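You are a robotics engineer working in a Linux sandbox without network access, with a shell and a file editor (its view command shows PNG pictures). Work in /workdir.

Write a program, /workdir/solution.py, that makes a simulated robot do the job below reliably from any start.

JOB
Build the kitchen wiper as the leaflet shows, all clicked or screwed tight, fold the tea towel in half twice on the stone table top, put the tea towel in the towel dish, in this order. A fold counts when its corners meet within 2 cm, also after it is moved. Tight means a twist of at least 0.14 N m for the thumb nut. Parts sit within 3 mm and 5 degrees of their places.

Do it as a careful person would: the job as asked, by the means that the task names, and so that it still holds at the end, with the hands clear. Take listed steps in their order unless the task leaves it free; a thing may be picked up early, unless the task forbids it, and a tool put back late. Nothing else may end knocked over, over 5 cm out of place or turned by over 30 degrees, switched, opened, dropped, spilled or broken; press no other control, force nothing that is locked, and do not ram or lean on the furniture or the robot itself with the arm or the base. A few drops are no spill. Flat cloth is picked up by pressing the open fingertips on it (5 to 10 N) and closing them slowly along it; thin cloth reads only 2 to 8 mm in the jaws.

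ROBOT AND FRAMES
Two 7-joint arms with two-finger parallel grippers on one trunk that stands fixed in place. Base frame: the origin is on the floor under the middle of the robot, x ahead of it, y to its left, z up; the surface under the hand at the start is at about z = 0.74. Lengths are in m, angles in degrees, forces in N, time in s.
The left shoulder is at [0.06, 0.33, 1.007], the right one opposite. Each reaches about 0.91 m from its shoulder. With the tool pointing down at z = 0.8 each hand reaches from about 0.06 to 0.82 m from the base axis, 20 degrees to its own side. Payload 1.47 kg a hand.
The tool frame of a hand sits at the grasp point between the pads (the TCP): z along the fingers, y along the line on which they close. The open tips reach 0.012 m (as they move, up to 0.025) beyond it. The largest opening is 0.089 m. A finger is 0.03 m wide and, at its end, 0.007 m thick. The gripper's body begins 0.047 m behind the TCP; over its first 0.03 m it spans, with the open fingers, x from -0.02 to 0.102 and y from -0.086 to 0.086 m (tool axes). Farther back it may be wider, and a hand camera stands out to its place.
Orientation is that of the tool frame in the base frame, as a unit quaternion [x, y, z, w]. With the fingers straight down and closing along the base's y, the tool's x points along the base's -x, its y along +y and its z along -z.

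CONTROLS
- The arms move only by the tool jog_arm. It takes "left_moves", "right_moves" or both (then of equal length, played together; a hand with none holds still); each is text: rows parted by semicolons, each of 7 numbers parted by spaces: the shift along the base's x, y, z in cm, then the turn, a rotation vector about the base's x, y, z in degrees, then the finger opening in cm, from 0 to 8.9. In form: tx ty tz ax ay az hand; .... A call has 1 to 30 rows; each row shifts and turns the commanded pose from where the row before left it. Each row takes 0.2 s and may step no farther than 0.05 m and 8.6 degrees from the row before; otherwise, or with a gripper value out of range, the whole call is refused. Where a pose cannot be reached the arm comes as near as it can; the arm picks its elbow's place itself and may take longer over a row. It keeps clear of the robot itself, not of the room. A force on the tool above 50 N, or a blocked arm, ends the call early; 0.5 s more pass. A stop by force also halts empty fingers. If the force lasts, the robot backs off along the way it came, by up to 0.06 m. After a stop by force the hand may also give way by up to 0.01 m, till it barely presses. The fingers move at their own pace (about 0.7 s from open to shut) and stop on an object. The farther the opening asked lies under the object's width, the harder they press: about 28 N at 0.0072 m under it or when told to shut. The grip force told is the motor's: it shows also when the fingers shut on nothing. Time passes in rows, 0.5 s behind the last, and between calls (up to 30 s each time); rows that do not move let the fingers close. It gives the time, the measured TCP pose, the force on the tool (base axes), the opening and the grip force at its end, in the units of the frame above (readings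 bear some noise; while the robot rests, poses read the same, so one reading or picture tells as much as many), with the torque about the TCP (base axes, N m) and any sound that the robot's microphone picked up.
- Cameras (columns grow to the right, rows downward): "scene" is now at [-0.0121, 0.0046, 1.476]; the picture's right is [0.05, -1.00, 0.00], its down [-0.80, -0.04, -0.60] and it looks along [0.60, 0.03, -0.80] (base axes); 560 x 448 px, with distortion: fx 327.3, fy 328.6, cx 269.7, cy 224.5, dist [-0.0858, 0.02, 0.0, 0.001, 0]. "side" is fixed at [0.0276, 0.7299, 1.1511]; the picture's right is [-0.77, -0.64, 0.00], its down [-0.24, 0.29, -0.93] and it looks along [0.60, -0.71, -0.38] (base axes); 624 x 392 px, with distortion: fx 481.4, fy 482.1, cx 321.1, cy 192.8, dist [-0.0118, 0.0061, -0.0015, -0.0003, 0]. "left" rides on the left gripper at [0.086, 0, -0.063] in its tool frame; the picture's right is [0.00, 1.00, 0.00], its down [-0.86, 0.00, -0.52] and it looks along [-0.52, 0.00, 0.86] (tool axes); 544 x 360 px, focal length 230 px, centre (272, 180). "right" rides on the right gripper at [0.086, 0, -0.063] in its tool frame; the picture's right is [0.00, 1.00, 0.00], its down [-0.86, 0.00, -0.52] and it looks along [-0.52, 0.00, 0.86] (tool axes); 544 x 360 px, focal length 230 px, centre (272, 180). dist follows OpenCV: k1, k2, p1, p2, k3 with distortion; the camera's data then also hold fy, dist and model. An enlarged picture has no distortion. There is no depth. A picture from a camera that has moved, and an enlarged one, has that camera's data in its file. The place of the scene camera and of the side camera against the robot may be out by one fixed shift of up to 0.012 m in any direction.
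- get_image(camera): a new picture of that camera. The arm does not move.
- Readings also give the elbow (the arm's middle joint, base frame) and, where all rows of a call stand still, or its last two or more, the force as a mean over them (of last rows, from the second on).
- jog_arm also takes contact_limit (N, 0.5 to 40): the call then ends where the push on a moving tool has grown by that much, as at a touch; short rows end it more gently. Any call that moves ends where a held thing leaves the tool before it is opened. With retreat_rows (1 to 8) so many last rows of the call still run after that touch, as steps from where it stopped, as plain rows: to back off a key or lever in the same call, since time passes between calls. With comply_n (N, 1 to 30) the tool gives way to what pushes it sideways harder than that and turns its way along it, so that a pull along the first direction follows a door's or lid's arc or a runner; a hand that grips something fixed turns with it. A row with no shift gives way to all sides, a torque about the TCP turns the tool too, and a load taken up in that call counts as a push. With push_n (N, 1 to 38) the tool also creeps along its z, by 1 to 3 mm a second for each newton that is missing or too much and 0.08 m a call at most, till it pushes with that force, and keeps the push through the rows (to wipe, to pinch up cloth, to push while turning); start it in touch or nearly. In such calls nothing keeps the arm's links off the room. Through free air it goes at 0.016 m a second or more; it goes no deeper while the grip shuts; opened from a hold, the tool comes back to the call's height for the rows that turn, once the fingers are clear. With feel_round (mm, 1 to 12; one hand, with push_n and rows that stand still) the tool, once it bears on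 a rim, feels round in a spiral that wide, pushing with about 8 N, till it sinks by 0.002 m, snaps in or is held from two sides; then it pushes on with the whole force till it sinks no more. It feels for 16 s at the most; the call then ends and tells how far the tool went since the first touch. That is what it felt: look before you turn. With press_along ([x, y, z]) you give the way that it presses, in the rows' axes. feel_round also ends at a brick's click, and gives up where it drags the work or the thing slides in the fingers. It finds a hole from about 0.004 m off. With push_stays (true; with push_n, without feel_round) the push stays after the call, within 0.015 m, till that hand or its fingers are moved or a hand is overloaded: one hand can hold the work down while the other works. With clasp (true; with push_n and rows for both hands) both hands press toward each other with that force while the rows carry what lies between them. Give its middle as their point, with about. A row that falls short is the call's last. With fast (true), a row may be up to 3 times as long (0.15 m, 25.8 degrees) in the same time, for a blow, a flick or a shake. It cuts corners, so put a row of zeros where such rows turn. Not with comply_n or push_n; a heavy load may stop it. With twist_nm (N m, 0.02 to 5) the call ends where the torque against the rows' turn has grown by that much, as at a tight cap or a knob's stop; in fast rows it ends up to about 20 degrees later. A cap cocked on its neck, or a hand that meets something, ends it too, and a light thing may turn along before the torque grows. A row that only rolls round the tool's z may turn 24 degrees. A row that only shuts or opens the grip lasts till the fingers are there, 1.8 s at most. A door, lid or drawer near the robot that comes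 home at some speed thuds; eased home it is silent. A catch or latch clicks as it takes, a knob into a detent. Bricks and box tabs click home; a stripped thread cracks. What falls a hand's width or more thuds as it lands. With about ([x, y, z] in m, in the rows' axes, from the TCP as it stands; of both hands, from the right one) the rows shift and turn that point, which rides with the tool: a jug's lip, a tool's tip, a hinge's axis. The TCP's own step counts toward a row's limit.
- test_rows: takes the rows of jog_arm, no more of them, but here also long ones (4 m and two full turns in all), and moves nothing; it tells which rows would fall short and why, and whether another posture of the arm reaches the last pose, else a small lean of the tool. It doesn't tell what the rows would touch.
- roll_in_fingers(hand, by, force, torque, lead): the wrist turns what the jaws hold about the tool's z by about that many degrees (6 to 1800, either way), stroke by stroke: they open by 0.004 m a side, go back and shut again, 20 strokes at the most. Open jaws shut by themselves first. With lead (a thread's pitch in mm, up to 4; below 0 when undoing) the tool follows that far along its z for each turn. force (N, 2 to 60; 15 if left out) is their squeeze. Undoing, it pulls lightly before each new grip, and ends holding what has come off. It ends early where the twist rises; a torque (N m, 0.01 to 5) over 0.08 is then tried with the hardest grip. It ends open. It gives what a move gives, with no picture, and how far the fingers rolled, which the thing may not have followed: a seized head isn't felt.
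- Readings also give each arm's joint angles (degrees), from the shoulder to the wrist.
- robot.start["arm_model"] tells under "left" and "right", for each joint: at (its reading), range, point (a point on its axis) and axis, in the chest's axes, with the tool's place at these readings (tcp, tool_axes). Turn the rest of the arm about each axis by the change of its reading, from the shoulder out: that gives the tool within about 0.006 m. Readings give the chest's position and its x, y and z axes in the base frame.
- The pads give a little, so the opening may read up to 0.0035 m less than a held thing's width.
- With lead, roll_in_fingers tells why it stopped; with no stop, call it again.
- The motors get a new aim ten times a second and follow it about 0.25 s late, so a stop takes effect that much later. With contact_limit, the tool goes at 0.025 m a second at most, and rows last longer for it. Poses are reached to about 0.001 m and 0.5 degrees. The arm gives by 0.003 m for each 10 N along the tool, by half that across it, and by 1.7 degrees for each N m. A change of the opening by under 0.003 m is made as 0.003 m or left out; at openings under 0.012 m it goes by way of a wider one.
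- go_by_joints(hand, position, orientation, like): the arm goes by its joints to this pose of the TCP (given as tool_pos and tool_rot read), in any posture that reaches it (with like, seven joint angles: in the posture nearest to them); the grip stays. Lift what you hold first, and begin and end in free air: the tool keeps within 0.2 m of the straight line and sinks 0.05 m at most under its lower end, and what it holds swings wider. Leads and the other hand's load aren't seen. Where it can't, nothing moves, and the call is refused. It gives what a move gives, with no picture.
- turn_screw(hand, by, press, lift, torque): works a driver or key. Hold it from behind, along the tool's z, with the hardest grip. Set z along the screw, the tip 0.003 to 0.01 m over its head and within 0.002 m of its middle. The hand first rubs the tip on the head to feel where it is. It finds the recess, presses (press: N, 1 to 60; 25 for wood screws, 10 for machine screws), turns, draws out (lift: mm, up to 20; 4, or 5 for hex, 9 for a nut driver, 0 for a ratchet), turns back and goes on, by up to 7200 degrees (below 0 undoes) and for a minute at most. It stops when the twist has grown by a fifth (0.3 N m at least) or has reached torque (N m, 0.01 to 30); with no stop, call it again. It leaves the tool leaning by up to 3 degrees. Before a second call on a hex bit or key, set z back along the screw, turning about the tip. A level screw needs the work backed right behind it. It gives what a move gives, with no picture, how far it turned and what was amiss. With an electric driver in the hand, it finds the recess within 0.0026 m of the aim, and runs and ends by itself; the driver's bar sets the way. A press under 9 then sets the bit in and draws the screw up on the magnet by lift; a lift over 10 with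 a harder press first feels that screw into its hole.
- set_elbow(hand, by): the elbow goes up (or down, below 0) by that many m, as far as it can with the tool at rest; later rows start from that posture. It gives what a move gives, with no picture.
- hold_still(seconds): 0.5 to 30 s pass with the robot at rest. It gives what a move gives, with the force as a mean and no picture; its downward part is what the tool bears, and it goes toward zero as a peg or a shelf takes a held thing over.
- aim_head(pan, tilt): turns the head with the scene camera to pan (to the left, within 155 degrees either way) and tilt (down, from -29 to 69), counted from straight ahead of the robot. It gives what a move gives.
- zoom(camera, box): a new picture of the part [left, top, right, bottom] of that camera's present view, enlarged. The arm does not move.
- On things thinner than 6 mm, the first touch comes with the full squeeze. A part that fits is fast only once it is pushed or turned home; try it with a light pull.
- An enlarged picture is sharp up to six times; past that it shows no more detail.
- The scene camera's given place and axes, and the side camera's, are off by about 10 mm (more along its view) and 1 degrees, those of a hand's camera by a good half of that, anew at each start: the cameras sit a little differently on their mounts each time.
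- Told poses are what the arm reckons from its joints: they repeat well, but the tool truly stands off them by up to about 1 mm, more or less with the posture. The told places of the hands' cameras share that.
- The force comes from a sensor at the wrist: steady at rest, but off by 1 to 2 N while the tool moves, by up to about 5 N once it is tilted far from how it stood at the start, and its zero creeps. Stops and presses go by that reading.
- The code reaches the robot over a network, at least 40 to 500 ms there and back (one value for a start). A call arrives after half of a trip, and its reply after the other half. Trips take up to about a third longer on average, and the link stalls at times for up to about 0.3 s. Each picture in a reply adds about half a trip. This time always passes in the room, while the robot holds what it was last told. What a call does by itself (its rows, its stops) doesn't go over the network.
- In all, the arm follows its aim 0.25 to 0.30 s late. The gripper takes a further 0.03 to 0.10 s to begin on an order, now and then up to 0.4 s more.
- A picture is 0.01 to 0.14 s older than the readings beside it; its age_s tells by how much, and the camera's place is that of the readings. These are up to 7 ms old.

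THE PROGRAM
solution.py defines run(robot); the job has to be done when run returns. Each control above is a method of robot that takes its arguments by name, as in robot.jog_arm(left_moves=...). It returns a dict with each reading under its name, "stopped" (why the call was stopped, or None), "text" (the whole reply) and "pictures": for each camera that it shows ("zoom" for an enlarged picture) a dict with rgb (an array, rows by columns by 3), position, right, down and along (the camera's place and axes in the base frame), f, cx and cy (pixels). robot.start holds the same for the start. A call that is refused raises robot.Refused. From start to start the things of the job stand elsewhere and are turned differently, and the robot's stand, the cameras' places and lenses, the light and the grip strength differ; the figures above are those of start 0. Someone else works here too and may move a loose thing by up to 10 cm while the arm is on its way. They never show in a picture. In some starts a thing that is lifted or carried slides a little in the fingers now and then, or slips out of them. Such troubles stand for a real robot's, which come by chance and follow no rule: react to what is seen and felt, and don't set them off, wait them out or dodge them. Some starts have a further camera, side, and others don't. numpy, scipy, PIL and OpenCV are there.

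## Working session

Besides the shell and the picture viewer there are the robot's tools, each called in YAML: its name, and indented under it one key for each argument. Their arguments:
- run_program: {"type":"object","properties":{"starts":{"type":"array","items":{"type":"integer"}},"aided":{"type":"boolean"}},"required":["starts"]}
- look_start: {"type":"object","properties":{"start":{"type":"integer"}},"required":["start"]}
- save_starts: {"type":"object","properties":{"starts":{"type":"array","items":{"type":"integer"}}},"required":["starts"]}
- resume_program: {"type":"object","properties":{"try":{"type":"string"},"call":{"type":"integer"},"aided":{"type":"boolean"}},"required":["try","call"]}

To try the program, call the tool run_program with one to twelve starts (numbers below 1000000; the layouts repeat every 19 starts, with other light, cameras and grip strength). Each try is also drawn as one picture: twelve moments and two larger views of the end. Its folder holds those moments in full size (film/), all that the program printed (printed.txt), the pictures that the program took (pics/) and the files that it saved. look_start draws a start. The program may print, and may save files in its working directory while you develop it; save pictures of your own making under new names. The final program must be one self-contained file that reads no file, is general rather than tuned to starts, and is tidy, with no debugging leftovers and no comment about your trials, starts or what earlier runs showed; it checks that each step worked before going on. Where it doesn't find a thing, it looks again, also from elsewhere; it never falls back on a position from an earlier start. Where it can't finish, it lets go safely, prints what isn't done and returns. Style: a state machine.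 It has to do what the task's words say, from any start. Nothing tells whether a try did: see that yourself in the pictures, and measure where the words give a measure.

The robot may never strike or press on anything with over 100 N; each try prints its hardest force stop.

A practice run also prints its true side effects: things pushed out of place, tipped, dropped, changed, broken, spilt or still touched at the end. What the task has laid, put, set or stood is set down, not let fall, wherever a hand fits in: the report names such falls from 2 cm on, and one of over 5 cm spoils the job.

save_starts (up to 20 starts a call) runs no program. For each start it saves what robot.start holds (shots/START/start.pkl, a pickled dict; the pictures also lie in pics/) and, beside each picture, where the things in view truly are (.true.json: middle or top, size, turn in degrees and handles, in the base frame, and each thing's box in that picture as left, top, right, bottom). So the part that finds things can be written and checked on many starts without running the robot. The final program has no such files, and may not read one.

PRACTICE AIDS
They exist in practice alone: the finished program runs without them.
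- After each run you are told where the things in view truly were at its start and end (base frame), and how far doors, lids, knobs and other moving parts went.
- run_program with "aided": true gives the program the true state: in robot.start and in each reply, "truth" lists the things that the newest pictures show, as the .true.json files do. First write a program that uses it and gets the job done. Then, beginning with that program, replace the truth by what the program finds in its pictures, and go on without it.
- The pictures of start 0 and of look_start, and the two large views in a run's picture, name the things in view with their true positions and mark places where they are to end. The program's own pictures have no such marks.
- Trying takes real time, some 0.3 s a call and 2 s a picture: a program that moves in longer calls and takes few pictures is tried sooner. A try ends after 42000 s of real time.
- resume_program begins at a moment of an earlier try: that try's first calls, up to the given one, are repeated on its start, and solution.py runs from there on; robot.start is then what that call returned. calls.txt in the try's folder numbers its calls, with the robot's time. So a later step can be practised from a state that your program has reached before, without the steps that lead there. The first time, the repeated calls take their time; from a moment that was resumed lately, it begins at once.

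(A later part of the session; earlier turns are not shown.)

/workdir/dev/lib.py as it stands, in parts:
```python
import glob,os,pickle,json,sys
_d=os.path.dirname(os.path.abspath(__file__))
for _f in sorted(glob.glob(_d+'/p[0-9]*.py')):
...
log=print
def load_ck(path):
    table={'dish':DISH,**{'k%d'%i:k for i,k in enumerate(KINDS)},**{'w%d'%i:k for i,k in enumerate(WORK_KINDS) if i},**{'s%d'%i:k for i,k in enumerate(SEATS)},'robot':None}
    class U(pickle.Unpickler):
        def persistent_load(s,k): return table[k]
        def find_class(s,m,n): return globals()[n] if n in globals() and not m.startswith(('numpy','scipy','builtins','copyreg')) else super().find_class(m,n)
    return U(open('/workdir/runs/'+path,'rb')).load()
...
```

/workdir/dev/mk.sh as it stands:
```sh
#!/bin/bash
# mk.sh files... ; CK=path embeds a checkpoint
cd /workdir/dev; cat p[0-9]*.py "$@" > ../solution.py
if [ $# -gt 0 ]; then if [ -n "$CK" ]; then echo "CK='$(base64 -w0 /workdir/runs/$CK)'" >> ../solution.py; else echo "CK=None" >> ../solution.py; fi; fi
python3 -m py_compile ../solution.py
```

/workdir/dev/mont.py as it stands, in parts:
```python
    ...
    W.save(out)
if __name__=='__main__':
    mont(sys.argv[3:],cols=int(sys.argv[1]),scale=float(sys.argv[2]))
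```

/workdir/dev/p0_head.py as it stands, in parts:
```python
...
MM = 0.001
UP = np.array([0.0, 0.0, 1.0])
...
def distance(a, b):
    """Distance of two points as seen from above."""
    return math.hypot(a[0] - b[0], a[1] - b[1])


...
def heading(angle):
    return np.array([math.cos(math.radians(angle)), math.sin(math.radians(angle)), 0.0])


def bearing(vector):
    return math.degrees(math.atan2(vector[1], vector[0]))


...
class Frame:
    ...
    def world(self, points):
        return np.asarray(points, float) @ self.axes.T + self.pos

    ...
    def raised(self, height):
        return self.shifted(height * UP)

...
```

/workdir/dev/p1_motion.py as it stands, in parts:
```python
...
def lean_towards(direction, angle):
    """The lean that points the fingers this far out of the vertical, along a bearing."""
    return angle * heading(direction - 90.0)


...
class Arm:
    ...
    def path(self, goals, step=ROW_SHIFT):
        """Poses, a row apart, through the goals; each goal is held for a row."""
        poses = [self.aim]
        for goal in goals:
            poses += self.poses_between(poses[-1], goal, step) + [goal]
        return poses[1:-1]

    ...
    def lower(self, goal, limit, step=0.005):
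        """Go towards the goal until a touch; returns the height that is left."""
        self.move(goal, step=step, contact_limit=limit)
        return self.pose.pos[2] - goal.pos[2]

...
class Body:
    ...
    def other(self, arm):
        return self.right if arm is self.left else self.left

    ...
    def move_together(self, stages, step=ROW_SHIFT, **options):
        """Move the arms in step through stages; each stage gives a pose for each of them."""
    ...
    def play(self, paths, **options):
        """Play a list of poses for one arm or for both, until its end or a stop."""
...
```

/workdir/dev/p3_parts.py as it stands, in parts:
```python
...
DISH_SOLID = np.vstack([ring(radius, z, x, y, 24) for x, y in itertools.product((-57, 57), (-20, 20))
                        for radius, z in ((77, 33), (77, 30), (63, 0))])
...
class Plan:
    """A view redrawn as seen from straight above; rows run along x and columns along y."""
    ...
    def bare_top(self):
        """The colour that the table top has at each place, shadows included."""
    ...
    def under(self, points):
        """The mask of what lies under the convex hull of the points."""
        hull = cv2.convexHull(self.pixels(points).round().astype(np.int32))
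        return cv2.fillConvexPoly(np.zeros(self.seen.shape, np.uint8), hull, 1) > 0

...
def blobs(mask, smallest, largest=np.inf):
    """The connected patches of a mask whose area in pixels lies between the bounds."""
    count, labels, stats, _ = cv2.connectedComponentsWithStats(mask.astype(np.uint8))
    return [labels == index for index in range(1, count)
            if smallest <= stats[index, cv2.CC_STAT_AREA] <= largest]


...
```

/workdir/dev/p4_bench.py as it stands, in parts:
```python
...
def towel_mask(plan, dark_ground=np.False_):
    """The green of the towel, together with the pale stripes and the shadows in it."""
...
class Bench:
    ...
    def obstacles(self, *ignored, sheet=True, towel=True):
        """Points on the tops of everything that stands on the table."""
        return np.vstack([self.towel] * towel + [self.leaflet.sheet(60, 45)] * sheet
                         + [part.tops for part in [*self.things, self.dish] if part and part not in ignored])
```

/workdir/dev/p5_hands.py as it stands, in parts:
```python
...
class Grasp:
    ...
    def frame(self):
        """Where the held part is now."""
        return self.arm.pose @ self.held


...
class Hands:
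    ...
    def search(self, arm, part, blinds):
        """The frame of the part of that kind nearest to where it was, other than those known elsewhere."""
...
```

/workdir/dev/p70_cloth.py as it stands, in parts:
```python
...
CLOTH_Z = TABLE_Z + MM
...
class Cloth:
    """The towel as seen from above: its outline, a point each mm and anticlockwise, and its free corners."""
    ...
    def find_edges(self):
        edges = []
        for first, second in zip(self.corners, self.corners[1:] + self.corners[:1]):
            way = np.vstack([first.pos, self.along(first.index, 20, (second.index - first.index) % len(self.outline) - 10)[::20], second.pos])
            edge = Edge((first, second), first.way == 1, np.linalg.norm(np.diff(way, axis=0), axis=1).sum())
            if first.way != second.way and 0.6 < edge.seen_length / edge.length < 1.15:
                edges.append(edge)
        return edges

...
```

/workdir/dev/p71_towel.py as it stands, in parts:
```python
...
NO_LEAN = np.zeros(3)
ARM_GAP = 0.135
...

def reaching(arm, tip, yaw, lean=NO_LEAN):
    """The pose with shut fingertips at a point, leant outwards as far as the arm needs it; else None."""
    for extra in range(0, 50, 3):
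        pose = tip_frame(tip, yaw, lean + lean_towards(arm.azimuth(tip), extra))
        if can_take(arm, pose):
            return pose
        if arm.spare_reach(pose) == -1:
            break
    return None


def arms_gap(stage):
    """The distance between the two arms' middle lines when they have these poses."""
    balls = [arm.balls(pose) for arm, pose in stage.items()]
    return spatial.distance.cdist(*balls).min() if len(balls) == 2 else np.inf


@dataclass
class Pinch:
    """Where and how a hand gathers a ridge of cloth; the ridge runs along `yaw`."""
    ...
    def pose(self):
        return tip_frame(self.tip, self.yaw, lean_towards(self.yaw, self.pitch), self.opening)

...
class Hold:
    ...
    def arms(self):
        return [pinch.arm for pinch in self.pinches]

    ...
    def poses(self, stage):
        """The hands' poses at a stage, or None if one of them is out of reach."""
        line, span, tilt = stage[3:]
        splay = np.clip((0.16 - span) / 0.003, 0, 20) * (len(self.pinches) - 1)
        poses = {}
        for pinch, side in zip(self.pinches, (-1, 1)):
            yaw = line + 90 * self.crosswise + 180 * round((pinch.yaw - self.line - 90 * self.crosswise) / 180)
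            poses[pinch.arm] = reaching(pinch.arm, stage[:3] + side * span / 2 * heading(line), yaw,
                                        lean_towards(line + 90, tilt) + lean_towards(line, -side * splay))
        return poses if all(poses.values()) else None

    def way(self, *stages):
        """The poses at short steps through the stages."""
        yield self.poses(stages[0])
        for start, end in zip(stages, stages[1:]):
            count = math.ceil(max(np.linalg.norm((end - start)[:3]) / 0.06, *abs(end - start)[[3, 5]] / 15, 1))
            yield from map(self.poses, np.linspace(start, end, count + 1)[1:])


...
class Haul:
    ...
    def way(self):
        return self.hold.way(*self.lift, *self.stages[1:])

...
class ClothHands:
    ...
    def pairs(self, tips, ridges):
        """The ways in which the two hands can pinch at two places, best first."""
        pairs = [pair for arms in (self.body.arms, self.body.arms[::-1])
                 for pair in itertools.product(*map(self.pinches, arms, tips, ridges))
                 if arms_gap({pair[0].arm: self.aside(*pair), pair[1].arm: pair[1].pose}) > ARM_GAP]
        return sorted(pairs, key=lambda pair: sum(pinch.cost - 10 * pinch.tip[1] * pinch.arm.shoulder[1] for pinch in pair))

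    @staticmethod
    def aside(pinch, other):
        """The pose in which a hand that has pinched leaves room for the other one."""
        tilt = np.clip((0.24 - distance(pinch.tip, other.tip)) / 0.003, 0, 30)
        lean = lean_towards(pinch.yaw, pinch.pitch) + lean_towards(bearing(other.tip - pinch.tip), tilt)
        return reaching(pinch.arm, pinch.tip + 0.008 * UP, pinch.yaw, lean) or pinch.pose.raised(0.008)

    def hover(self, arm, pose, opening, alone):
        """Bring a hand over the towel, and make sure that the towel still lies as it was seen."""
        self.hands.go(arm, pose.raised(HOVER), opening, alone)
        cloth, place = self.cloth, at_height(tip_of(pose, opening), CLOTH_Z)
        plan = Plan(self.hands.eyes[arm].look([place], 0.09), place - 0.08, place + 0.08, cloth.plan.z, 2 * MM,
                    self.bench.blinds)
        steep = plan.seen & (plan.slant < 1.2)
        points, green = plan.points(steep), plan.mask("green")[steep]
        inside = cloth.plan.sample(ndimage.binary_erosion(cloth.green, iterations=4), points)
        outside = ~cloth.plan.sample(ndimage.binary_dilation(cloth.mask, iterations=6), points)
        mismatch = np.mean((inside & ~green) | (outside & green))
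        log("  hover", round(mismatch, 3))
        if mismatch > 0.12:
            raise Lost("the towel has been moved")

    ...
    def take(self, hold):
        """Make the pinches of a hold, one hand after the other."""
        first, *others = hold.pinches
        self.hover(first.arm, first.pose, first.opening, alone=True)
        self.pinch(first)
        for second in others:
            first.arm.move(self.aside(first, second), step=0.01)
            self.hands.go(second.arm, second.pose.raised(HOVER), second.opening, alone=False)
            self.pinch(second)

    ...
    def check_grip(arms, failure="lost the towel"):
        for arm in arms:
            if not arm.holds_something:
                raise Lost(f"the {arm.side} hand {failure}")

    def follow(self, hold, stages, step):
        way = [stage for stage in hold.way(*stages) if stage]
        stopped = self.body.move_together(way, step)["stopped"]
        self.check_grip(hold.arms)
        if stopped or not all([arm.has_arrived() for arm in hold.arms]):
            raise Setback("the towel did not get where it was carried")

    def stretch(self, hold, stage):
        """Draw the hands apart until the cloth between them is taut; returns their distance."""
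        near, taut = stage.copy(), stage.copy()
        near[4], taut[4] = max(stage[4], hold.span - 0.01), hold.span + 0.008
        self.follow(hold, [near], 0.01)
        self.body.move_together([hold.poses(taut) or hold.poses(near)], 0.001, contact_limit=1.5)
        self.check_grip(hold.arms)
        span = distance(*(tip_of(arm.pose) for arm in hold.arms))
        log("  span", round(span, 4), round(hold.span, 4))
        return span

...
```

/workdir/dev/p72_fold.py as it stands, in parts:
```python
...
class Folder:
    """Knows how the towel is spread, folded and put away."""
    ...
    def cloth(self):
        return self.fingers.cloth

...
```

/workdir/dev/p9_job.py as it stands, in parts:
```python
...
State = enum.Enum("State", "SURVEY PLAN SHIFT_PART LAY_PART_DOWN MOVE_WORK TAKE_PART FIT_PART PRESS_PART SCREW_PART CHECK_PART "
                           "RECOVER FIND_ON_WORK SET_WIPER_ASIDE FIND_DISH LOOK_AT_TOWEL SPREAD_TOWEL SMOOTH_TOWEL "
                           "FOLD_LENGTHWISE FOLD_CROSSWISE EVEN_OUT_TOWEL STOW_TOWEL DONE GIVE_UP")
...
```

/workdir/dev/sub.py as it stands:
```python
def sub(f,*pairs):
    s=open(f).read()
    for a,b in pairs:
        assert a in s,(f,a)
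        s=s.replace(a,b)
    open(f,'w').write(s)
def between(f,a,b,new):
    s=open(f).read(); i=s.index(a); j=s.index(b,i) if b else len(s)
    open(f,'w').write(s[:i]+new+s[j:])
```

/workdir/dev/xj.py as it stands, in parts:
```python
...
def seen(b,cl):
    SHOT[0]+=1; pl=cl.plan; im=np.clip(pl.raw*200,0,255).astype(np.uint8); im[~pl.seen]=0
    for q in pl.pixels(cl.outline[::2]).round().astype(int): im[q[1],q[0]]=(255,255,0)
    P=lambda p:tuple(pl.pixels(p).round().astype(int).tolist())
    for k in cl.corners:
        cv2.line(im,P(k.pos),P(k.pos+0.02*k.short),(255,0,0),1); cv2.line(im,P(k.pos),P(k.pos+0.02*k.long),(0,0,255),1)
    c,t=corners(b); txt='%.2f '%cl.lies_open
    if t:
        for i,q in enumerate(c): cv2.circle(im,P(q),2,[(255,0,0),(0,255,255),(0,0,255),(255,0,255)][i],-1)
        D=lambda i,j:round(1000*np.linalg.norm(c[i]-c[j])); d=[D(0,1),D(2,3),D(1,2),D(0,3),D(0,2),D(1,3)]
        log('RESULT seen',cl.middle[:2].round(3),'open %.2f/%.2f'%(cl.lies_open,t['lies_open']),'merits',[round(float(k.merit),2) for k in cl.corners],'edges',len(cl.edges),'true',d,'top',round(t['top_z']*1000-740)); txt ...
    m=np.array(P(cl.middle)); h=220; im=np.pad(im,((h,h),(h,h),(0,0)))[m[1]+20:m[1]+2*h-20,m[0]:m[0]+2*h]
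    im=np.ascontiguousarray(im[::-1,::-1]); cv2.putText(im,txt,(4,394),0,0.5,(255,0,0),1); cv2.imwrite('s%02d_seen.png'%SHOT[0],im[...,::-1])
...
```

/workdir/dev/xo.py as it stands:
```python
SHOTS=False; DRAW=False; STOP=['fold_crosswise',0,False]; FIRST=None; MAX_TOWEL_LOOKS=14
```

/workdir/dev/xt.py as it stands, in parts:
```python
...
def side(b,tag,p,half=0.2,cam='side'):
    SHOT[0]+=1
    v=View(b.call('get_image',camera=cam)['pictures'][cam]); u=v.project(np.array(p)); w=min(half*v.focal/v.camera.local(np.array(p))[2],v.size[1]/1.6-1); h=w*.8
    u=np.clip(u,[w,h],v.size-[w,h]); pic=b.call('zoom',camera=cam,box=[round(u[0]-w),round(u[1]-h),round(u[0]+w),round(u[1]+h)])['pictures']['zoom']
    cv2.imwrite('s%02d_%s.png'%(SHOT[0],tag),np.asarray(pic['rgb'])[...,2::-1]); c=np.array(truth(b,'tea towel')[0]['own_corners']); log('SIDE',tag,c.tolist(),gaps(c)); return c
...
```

```bash
cd /workdir/dev; sed -i 's/^    s=open(f).read()$/    s=open(f).read()\n    if isinstance(pairs[0],str): pairs=[pairs]/' sub.py; PYTHONPATH=. python3 /tmp/e.py && ./mk.sh xdev.py xj.py xk.py xo.py
cat > t_sp.py <<'E'
# offline: rebuild Cloth from the old seen pictures and run the decisions
exec(open('/workdir/dev/lib.py').read().replace("os.path.dirname(os.path.abspath(__file__))","'/workdir/dev'"))
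import time
def cloth_from_png(path,middle):
    im=np.array(Image.open(path).convert('RGB'))[::-1,::-1].copy(); f=im.astype(int)
    bad=((f.max(2)==255)&(f.min(2)==0))|((f[...,0]>f[...,1]+60)); im=cv2.inpaint(im,bad.astype(np.uint8),2,cv2.INPAINT_TELEA)
    pl=Plan.__new__(Plan); pl.step=MM; pl.z=CLOTH_Z; pl.low=np.array(middle)-[0.2,0.22]; pl.raw=im.astype(np.float32)/200; pl.seen=im.max(2)>0; pl.colour=pl.raw/pl.bare_top()
    return pl
def middles(run):
    return [[float(v) for v in re.search(r'\[(.*?)\]',l).group(1).split()] for l in open(f'/workdir/runs/{run}/log.txt') if l.startswith('RESULT seen')]
class Done(Exception): pass
def dry(job):
    F=job.folder=Folder(job.hands); G=F.fingers; G.obstacles=job.bench.obstacles(towel=False)
    def take(h): print('   TAKE',[(p.arm.side,p.tip[:2].round(3),p.pitch) for p in h.pinches],'span %.3f drop %.3f'%(h.span,h.drop)); raise Done
    sl=G.slide
    def slide(*s,**k):
        try: return sl(*s,**k)
        except Done: print('   SLIDE',[(a[:2].round(3),(b-a)[:2].round(3)) for a,b in s]); raise
    def hover(*a,**k): raise Done
    G.take,G.slide,G.hover=take,slide,hover
    return F
def decide(job):
    t=time.time(); st=State.SMOOTH_TOWEL if job.folder.cloth.lies_open>0.8 else State.SPREAD_TOWEL
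    try:
        while st is not State.LOOK_AT_TOWEL: st=getattr(job,st.name.lower())()
    except Done: pass
    print('   ',st.name,'%.1fs'%(time.time()-t))
CK={0:532,1:543,2:479,3:485,4:504,7:561,8:490,13:483,14:495,15:487,17:513,18:480}
if __name__=='__main__':
  for a in sys.argv[1:]:
    s,n=map(int,a.split(':')); job=load_ck(f'063_start{s}/ck{CK[s]:04d}.pkl'); F=dry(job)
    pl=cloth_from_png(f'/workdir/runs/063_start{s}/s{n:02d}_seen.png',middles(f'063_start{s}')[n-1])
    dark=pl.under(job.bench.dish.frame.world(1.3*DISH_SOLID)); dark[:max(0,round((job.bench.front-pl.low[0])/MM))]=True
    F.fingers.cloth=Cloth(pl,max(blobs(towel_mask(pl,dark)&pl.seen,5000),key=np.sum)); print(a,'%.2f'%F.cloth.lies_open); decide(job)
E
python3 t_sp.py 0:1 1:1 2:1 3:1 4:1 7:1 13:1 18:1 2:2 17:2 3:2 4:7 2:7 2:8 14:9 17:8 8:8 1:12 4:2 3:5
```

```text
0:1 0.35
  edges [(np.float64(2.0), True, np.float64(0.233)), (np.float64(0.61), False, np.float64(0.179))]
  lay [ 0.67  -0.     0.747] 6 15 0.09 tried 12
   TAKE [('right', array([ 0.604, -0.294]), 0), ('left', array([ 0.629, -0.135]), 7)] span 0.194 drop 0.311
    SPREAD_TOWEL 0.8s
1:1 0.40
  edges [(np.float64(1.84), True, np.float64(0.225)), (np.float64(0.99), False, np.float64(0.259)), (np.float64(0.67), False, np.float64(0.217))]
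  tow [-0.14  0.24  0.  ]
   SLIDE [(array([ 0.658, -0.106]), array([-0.14,  0.24]))]
    SPREAD_TOWEL 0.0s
2:1 0.39
  edges [(np.float64(1.81), True, np.float64(0.223)), (np.float64(0.91), False, np.float64(0.246)), (np.float64(0.68), False, np.float64(0.214))]
  tow [-0.04  0.24  0.  ]
   SLIDE [(array([ 0.606, -0.144]), array([-0.04,  0.24]))]
    SPREAD_TOWEL 0.0s
3:1 0.36
  edges [(np.float64(1.96), True, np.float64(0.217)), (np.float64(0.17), False, np.float64(0.151))]
  lay [ 0.637 -0.     0.747] 3 15 0.09 tried 4
   TAKE [('right', array([ 0.595, -0.232]), 0), ('left', array([ 0.624, -0.096]), 0)] span 0.178 drop 0.312
    SPREAD_TOWEL 0.6s
4:1 0.36
  edges [(np.float64(0.64), False, np.float64(0.201))]
  tow [-0.06  0.2   0.  ]
   SLIDE [(array([ 0.642, -0.055]), array([-0.06,  0.2 ]))]
    SPREAD_TOWEL 2.7s
7:1 0.39
  edges [(np.float64(1.78), True, np.float64(0.222)), (np.float64(0.91), False, np.float64(0.243)), (np.float64(0.66), False, np.float64(0.215))]
  tow [-0.07  0.28  0.  ]
   SLIDE [(array([ 0.596, -0.224]), array([-0.07,  0.28]))]
    SPREAD_TOWEL 0.0s
13:1 0.39
  edges [(np.float64(0.86), True, np.float64(0.205)), (np.float64(0.56), False, np.float64(0.191))]
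  tow [-0.07  0.22  0.  ]
   SLIDE [(array([ 0.614, -0.082]), array([-0.07,  0.22]))]
    SPREAD_TOWEL 0.0s
18:1 0.40
  edges [(np.float64(0.89), False, np.float64(0.24))]
  tow [0.   0.16 0.  ]
   SLIDE [(array([ 0.576, -0.1  ]), array([0.  , 0.16]))]
    SPREAD_TOWEL 2.7s
2:2 0.66
  edges [(np.float64(2.08), True, np.float64(0.255)), (np.float64(1.09), False, np.float64(0.292)), (np.float64(1.01), False, np.float64(0.313))]
  tow [-0.1  -0.02  0.  ]
   SLIDE [(array([ 0.514, -0.069]), array([-0.1 , -0.02]))]
    SPREAD_TOWEL 0.0s
17:2 0.56
  edges [(np.float64(2.25), True, np.float64(0.256)), (np.float64(1.01), False, np.float64(0.264)), (np.float64(0.64), False, np.float64(0.175))]
  tow [-0.08 -0.02  0.  ]
   SLIDE [(array([ 0.54 , -0.063]), array([-0.08, -0.02]))]
    SPREAD_TOWEL 0.0s
3:2 0.93
  slack [56.2, 45.0, -2.1, 77.0, 74.1, 59.7] [0.0, 0.0, 0.86, 0.93]
   SLIDE [(array([ 0.628, -0.102]), array([-0.054,  0.03 ]))]
    SMOOTH_TOWEL 0.0s
4:7 0.97
  slack [7.8, 9.8, 40.0, 37.8, 13.0, 56.0] [0.95, 0.1, 0.82, 0.0]
   SLIDE [(array([ 0.462, -0.078]), array([0.04 , 0.059]))]
    SMOOTH_TOWEL 0.0s
2:7 0.82
  slack [-4.7, -17.8, 52.3, 0.7, 38.4, 67.5] [0.56, 0.1, 0.79, 0.75]
   SLIDE [(array([0.74 , 0.105]), array([0.007, 0.003])), (array([ 0.442, -0.002]), array([-0.062, -0.024]))]
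    SMOOTH_TOWEL 0.1s
2:8 0.88
  slack [27.7, -5.8, 33.3, 7.7, 25.0, 10.5] [0.82, 0.45, 0.91, 0.84]
   SLIDE [(array([0.416, 0.085]), array([0.002, 0.022])), (array([ 0.392, -0.094]), array([-0.002, -0.017]))]
    SMOOTH_TOWEL 0.1s
14:9 0.95
  tow [ 0.04 -0.02  0.  ]
   SLIDE [(array([ 0.717, -0.049]), array([ 0.04, -0.02]))]
    SMOOTH_TOWEL 0.0s
17:8 0.98
  slack [2.8, 4.8, -0.7, 3.8, 1.4, 6.9] [0.96, 0.85, 0.84, 0.87]
  slack [2.8, 4.8, -0.7, 3.8, 1.4, 6.9] [0.96, 0.85, 0.84, 0.87]
  tow [ 0.   -0.02  0.  ]
   SLIDE [(array([ 0.598, -0.096]), array([ 0.  , -0.02]))]
    TOW_TOWEL 0.1s
8:8 0.99
  slack [0.6, 5.8, -1.7, 8.1, -3.0, 13.8] [0.92, 0.73, 0.92, 0.88]
   SLIDE [(array([0.741, 0.096]), array([0.008, 0.005])), (array([ 0.425, -0.1  ]), array([-0.009, -0.006]))]
    SMOOTH_TOWEL 0.1s
1:12 0.99
  slack [-1.9, 23.6, -2.7, -1.3, 13.9, -4.4] [0.91, 0.54, 0.57, 0.93]
   SLIDE [(array([0.72 , 0.167]), array([0.007, 0.   ])), (array([0.523, 0.155]), array([-0.022, -0.002]))]
    SMOOTH_TOWEL 0.1s
4:2 0.39
  edges [(np.float64(1.74), False, np.float64(0.408)), (np.float64(0.64), False, np.float64(0.173))]
  lay [ 0.482 -0.     0.747] -180 0 0.09 tried 0
   TAKE [('left', array([0.507, 0.122]), 0), ('right', array([ 0.508, -0.19 ]), 0)] span 0.369 drop 0.206
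    SPREAD_TOWEL 1.1s
3:5 0.46
  edges [(np.float64(0.96), True, np.float64(0.228)), (np.float64(0.86), False, np.float64(0.288)), (np.float64(0.23), False, np.float64(0.204))]
  lay [ 0.592 -0.     0.747] -2 30 0.09 tried 0
   TAKE [('right', array([ 0.525, -0.085]), 0), ('left', array([0.643, 0.108]), 0)] span 0.249 drop 0.215
    SPREAD_TOWEL 0.7s
```

```bash
cd /workdir/dev; cat > /tmp/e.py <<'E'
from sub import *
between('p71_towel.py','        near, taut = stage.copy(), stage.copy()','        self.check_grip(hold.arms)\n        span =','''        taut = stage.copy()
        taut[4] = hold.span + hold.slack + 0.008
        self.body.play({arm: [arm.aim] * 2 for arm in hold.arms})
        self.body.move_together([hold.poses(taut) or hold.poses(stage)], 0.001, contact_limit=1.5)
''')
sub('p70_cloth.py','edge.length < 1.15','edge.length < 1.08')
sub('p72_fold.py',('    def tow(self, places):','    def tow(self, places, ridges):'),
('and the hands reach these places on it well.','and the hands can pinch these places on it.'),
('''        shift = shifts[np.argmin(costs)]
''','''        best = shifts[np.argsort(costs)[:min(60, 1 + np.sum(costs < 1))]]
        shift = next((shift for shift in best if self.fingers.pairs(np.array(places) + shift, ridges)), best[0])
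'''),
('self.tow(list(self.pinch_places(group[0]))[1])','self.tow(*self.pinch_places(group[0])[1:])'),('return zip(*places)','return list(zip(*places))'))
sub('p9_job.py','folder.tow(folder.crease_places(0.024)[0])','folder.tow(*folder.crease_places(0.024))')
E
PYTHONPATH=. python3 /tmp/e.py; cat > /tmp/t.py <<'E'
sys_argv=None
exec(open('/workdir/dev/t_sp.py').read().replace("__name__=='__main__'","False"))
log=lambda *a:None
for s in (1,17,8):
    job=load_ck(f'063_start{s}/ck{CK[s]:04d}.pkl'); F=dry(job); f=job.bench.front
    print(s,f,job.bench.leaflet.foot.pos)
    for ang in (-15,0,15):
      for x0 in (0.0,0.02,0.04):
        row=''
        for y in np.arange(-0.2,0.21,0.05):
            c=np.array([f+x0+0.179+0.03*(ang!=0),y,CLOTH_Z]); r=''
            for inset in (0.024,0.045):
                P=F.fingers.pairs([c+k*(0.179-inset)*heading(ang) for k in (1,-1)],[ang,ang])
                r+='%s%2d'%(P[0][0].arm.side[0],abs(P[0][0].pitch)) if P else ' - '
            row+=r+' | '
        print(ang,x0,row)
E
python3 /tmp/t.py
```

```text
1 0.442 [0.8282 0.1627 0.74  ]
-15 0.0  -  -  |  -  -  | r14r14 |  -  -  |  -  -  |  -  -  |  -  -  |  -  -  |  -  -  | 
-15 0.02  -  -  |  -  -  |  -  -  |  -  -  |  -  -  |  -  -  |  -  -  |  -  -  |  -  -  | 
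-15 0.04  -  -  |  -  -  |  -  -  |  -  -  |  -  -  |  -  -  |  -  -  |  -  -  |  -  -  | 
0 0.0  -  -  |  -  -  |  -  -  |  -  -  |  -  -  |  -  -  |  -  -  |  -  -  |  -  -  | 
0 0.02  -  -  |  -  -  |  -  -  |  -  -  |  -  -  |  -  -  |  -  -  |  -  -  |  -  -  | 
0 0.04  -  -  |  -  -  |  -  -  |  -  -  |  -  -  |  -  -  |  -  -  |  -  -  |  -  -  | 
15 0.0  -  -  |  -  -  |  -  -  |  -  -  |  -  -  |  -  -  | l14l14 |  -  -  |  -  -  | 
15 0.02  -  -  |  -  -  |  -  -  |  -  -  |  -  -  |  -  -  |  -  -  |  -  -  |  -  -  | 
15 0.04  -  -  |  -  -  |  -  -  |  -  -  |  -  -  |  -  -  |  -  -  |  -  -  |  -  -  | 
17 0.39 [0.8661 0.2648 0.74  ]
-15 0.0 r 0 -  | r 0r 0 | r 7r 0 | r 7r 0 | r14r 7 |  - r14 |  -  -  |  -  -  |  -  -  | 
-15 0.02  -  -  | r 7 -  | r 7r 7 | r14r 7 |  - r14 |  -  -  |  -  -  |  -  -  |  -  -  | 
-15 0.04  -  -  |  -  -  | r14r 7 |  -  -  |  -  -  |  -  -  |  -  -  |  -  -  |  -  -  | 
0 0.0  -  -  |  -  -  |  -  -  |  -  -  |  -  -  |  -  -  |  -  -  |  -  -  |  -  -  | 
0 0.02  -  -  |  -  -  |  -  -  |  -  -  |  -  -  |  -  -  |  -  -  |  -  -  |  -  -  | 
0 0.04  -  -  |  -  -  |  -  -  |  -  -  |  -  -  |  -  -  |  -  -  |  -  -  |  -  -  | 
15 0.0  -  -  |  -  -  |  -  -  |  - l14 | l14l 7 | l 7l 0 | l 7l 0 | l 0l 0 | l 0 -  | 
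15 0.02  -  -  |  -  -  |  -  -  |  -  -  |  - l14 | l14l 7 | l 7l 7 | l 7 -  |  -  -  | 
15 0.04  -  -  |  -  -  |  -  -  |  -  -  |  -  -  | l14 -  | l14l 7 |  -  -  |  -  -  | 
8 0.34199999999999997 [0.7922 0.3645 0.74  ]
-15 0.0 r 0r 0 | r 0r 0 | r 0r 0 | r 0r 0 | r 0r 0 | r 7r 0 | r14r14 |  -  -  |  -  -  | 
-15 0.02 r 0 -  | r 0r 0 | r 0r 0 | r 0r 0 | r 7r 0 | r14r 7 |  - r14 |  -  -  |  -  -  | 
-15 0.04 r 0 -  | r 0r 0 | r 0r 0 | r 7r 0 | r14r 7 | r14r14 |  -  -  |  -  -  |  -  -  | 
0 0.0  -  -  | r 0 -  | r 0l 7 | r 0l 0 | l 0l 0 | l 0r 0 | l 0r 7 | l 0 -  |  -  -  | 
0 0.02  -  -  |  -  -  |  -  -  | r 0 -  | l 7l 0 | l 0 -  |  -  -  |  -  -  |  -  -  | 
0 0.04  -  -  |  -  -  |  -  -  | l14 -  | l 7 -  | r14 -  |  -  -  |  -  -  |  -  -  | 
15 0.0  -  -  |  -  -  | l14l14 | l 7l 0 | l 0l 0 | l 0l 0 | l 0l 0 | l 0l 0 | l 0l 0 | 
15 0.02  -  -  |  -  -  |  - l14 | l14l 7 | l 7l 0 | l 0l 0 | l 0l 0 | l 7l 0 | l 7 -  | 
15 0.04  -  -  |  -  -  |  -  -  | l14l14 | l14l 7 | l 7l 0 | l 0l 0 |  -  -  |  -  -  | 
```

```bash
cd /workdir/dev; cat > /tmp/e.py <<'E'
from sub import *
sub('p71_towel.py',('def reaching(arm, tip, yaw, lean=NO_LEAN):','def reaching(arm, tip, yaw, lean, least=0):'),('for extra in range(0, 50, 3):','for extra in range(least, 50, 3):'))
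between('p71_towel.py','''        """The hands' poses at a stage, or None''','    def way(self, *stages):','''        """The hands' poses at a stage, or None if they cannot take it. The nearer one leans out of the other arm's way."""
        line, span, tilt = stage[3:]
        splay = np.clip((0.16 - span) / 0.003, 0, 20) * (len(self.pinches) - 1)
        for room in MAKE_ROOM:
            poses = {}
            for pinch, side in zip(self.pinches, (-1, 1)):
                yaw = line + 90 * self.crosswise + 180 * round((pinch.yaw - self.line - 90 * self.crosswise) / 180)
                offset, lean = side * span / 2 * heading(line), lean_towards(line + 90, tilt) + lean_towards(line, -side * splay)
                poses[pinch.arm] = reaching(pinch.arm, stage[:3] + offset, yaw, lean, room * (offset[0] < 0))
            if not all(poses.values()):
                break
            if arms_gap(poses) > ARM_GAP:
                return poses
        return None

''')
sub('p71_towel.py','ARM_GAP, CLOTH_HOVER = 0.135, 0.055','ARM_GAP, MAKE_ROOM, CLOTH_HOVER = 0.135, (0, 9, 18, 27), 0.055')
between('p71_towel.py','''        pairs = [pair for arms in''','    def hover(self','''        pairs = [pair for arms in (self.body.arms, self.body.arms[::-1])
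                 for pair in itertools.product(*map(self.pinches, arms, tips, ridges)) if self.aside(*near_first(pair))]
        return sorted(pairs, key=lambda pair: sum(pinch.cost - 10 * pinch.tip[1] * pinch.arm.shoulder[1] for pinch in pair))

    @staticmethod
    def aside(pinch, other):
        """The pose in which a hand that has pinched leaves room for the other one, or None."""
        tilt = np.clip((0.24 - distance(pinch.tip, other.tip)) / 0.003, 0, 30)
        lean = lean_towards(pinch.yaw, pinch.pitch) + lean_towards(bearing(other.tip - pinch.tip), tilt)
        poses = (reaching(pinch.arm, pinch.tip + 0.008 * UP, pinch.yaw, lean, room) for room in MAKE_ROOM)
        return next((pose for pose in poses if pose and all(
            arms_gap({pinch.arm: pose, other.arm: other.pose.raised(height)}) > ARM_GAP for height in (0, CLOTH_HOVER))), None)

''')
sub('p71_towel.py','        first, *others = hold.pinches\n','        first, *others = near_first(hold.pinches)\n')
sub('p71_towel.py','''@dataclass
class Hold:''','''def near_first(pinches):
    return sorted(pinches, key=lambda pinch: pinch.tip[0])


@dataclass
class Hold:''')
E
PYTHONPATH=. python3 /tmp/e.py; python3 /tmp/t.py;  python3 t_sp.py 17:8 14:9 0:1 1:22
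```

```text
1 0.442 [0.8282 0.1627 0.74  ]
-15 0.0 r14r 7 | r14r 7 | r14r14 |  - r14 |  -  -  |  -  -  |  - l14 |  -  -  |  - l14 | 
-15 0.02 r14r14 |  - r14 |  - r14 |  -  -  |  -  -  |  -  -  |  -  -  |  -  -  |  -  -  | 
-15 0.04  - r14 |  -  -  |  -  -  |  -  -  |  -  -  |  -  -  |  -  -  |  -  -  |  -  -  | 
0 0.0 r 7r 0 | r 7r 7 | r14r 7 | r14r14 |  - r14 | l14l14 | l14l 7 | l14l 7 | l14l 7 | 
0 0.02 r14r 7 | r14r 7 | r14r14 |  - r14 |  -  -  |  - l14 | l14l14 |  - l14 |  - l14 | 
0 0.04 r14r14 |  - r14 |  - r14 |  -  -  |  -  -  |  -  -  |  - l14 |  -  -  |  -  -  | 
15 0.0  -  -  |  -  -  |  - r14 |  -  -  |  -  -  |  - l14 | l14l14 | l14l14 |  -  -  | 
15 0.02  -  -  |  -  -  |  -  -  |  -  -  |  -  -  |  -  -  |  - l14 |  - l14 |  -  -  | 
15 0.04  -  -  |  -  -  |  -  -  |  -  -  |  -  -  |  -  -  |  -  -  |  -  -  |  -  -  | 
17 0.39 [0.8661 0.2648 0.74  ]
-15 0.0 r 0r 0 | r 0r 0 | r 7r 0 | r 7r 0 | r14r 7 | l14l 7 | l 7l 7 | l 7l 0 |  - l 0 | 
-15 0.02 r 7r 0 | r 7r 0 | r 7r 7 | r14r 7 |  - r14 |  - l14 | l14l 7 | l 7l 7 |  -  -  | 
-15 0.04 r 7r 7 | r 7r 7 | r14r 7 |  - r14 |  -  -  |  - l14 | l14l14 | l14 -  |  -  -  | 
0 0.0 r 0r 0 | r 0r 0 | r 0r 0 | r 7r 0 | l 7l 7 | l 7l 0 | l 0l 0 | l 0l 0 | l 0l 0 | 
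0 0.02 r 0r 0 | r 0r 0 | r 7r 0 | r 7r 7 | l14l 7 | l 7l 7 | l 7l 0 | l 0l 0 | l 0l 0 | 
0 0.04 r 7r 0 | r 7r 0 | r 7r 7 | r14r 7 |  - l14 | l14l 7 | l 7l 7 | l 7l 0 | l 7l 0 | 
15 0.0  - r 0 | r 7r 0 | r 7r 7 | r14r 7 | l14l 7 | l 7l 0 | l 7l 0 | l 0l 0 | l 0l 0 | 
15 0.02  -  -  | r 7r 7 | r14r 7 |  - r14 |  - l14 | l14l 7 | l 7l 7 | l 7l 0 | l 7l 0 | 
15 0.04  -  -  | r14 -  | r14r14 |  - r14 |  -  -  | l14l14 | l14l 7 | l 7l 7 | l 7l 7 | 
8 0.34199999999999997 [0.7922 0.3645 0.74  ]
-15 0.0 r 0r 0 | r 0r 0 | r 0r 0 | r 0r 0 | r 0r 0 | r 7r 0 | l 0l 0 | l 0l 0 | l 0l 0 | 
-15 0.02 r 0r 0 | r 0r 0 | r 0r 0 | r 0r 0 | r 7r 0 | l 7r 7 | l 7l 0 | l 0l 0 | l 7l 0 | 
-15 0.04 r 0r 0 | r 0r 0 | r 0r 0 | r 7r 0 | r14r 7 | r14l 7 | l 7l 0 | l 7l 0 | l14l 7 | 
0 0.0 r 0r 0 | r 0r 0 | r 0r 0 | r 0l 0 | l 0l 0 | l 0r 0 | l 0l 0 | l 0l 0 | l 0l 0 | 
0 0.02 r 0r 0 | r 0r 0 | r 0r 0 | r 0r 0 | l 7l 0 | l 0l 0 | l 0l 0 | l 0l 0 | l 0l 0 | 
0 0.04 r 0r 0 | r 0r 0 | r 0r 0 | r 7r 0 | l 7l 7 | l 7l 0 | l 0l 0 | l 0l 0 | l 0l 0 | 
15 0.0 r 0r 0 | r 0r 0 | r 0r 0 | l 7l 0 | l 0l 0 | l 0l 0 | l 0l 0 | l 0l 0 | l 0l 0 | 
15 0.02 r 0r 0 | r 0r 0 | r 7r 0 | r 7l 7 | l 7l 0 | l 0l 0 | l 0l 0 | l 7l 0 | l 7l 0 | 
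15 0.04 r 0r 0 | r 7r 0 | r 7r 0 | l14r 7 | l14l 7 | l 7l 0 | l 0l 0 | l14l 7 | l14l 7 | 
17:8 0.98
  slack [2.8, 4.8, -0.7, 3.8, 1.4, 6.9] [0.96, 0.85, 0.84, 0.87]
  slack [2.8, 4.8, -0.7, 3.8, 1.4, 6.9] [0.96, 0.85, 0.84, 0.87]
  lay [ 0.48  -0.     0.747] 175 -90 0.045 tried 0
   TAKE [('right', array([ 0.749, -0.006]), -14), ('left', array([0.445, 0.019]), 0)] span 0.310 drop 0.109
    FOLD_LENGTHWISE 3.2s
14:9 0.95
  tow [ 0.04 -0.02  0.  ]
   SLIDE [(array([ 0.717, -0.049]), array([ 0.04, -0.02]))]
    SMOOTH_TOWEL 0.0s
0:1 0.35
  edges [(np.float64(2.0), True, np.float64(0.233)), (np.float64(0.61), False, np.float64(0.179))]
  lay [ 0.67  -0.     0.747] 6 15 0.09 tried 28
   TAKE [('right', array([ 0.604, -0.294]), 0), ('left', array([ 0.629, -0.135]), 7)] span 0.194 drop 0.311
    SPREAD_TOWEL 1.3s
1:22 0.93
  slack [1.2, 31.7, -0.3, -3.3, 2.0, 15.6] [0.91, 0.77, 0.87, 0.91]
   SLIDE [(array([0.663, 0.173]), array([0.029, 0.004])), (array([0.482, 0.144]), array([-0.008, -0.001]))]
    SMOOTH_TOWEL 0.1s
```

```bash
cd /workdir/dev; echo "SHOTS=False; DRAW=False; STOP=['fold_crosswise',0,False]; FIRST=None; MAX_TOWEL_LOOKS=13" > xo.py; ./mk.sh xdev.py xj.py xk.py xo.py
```

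```text
(no output)
```

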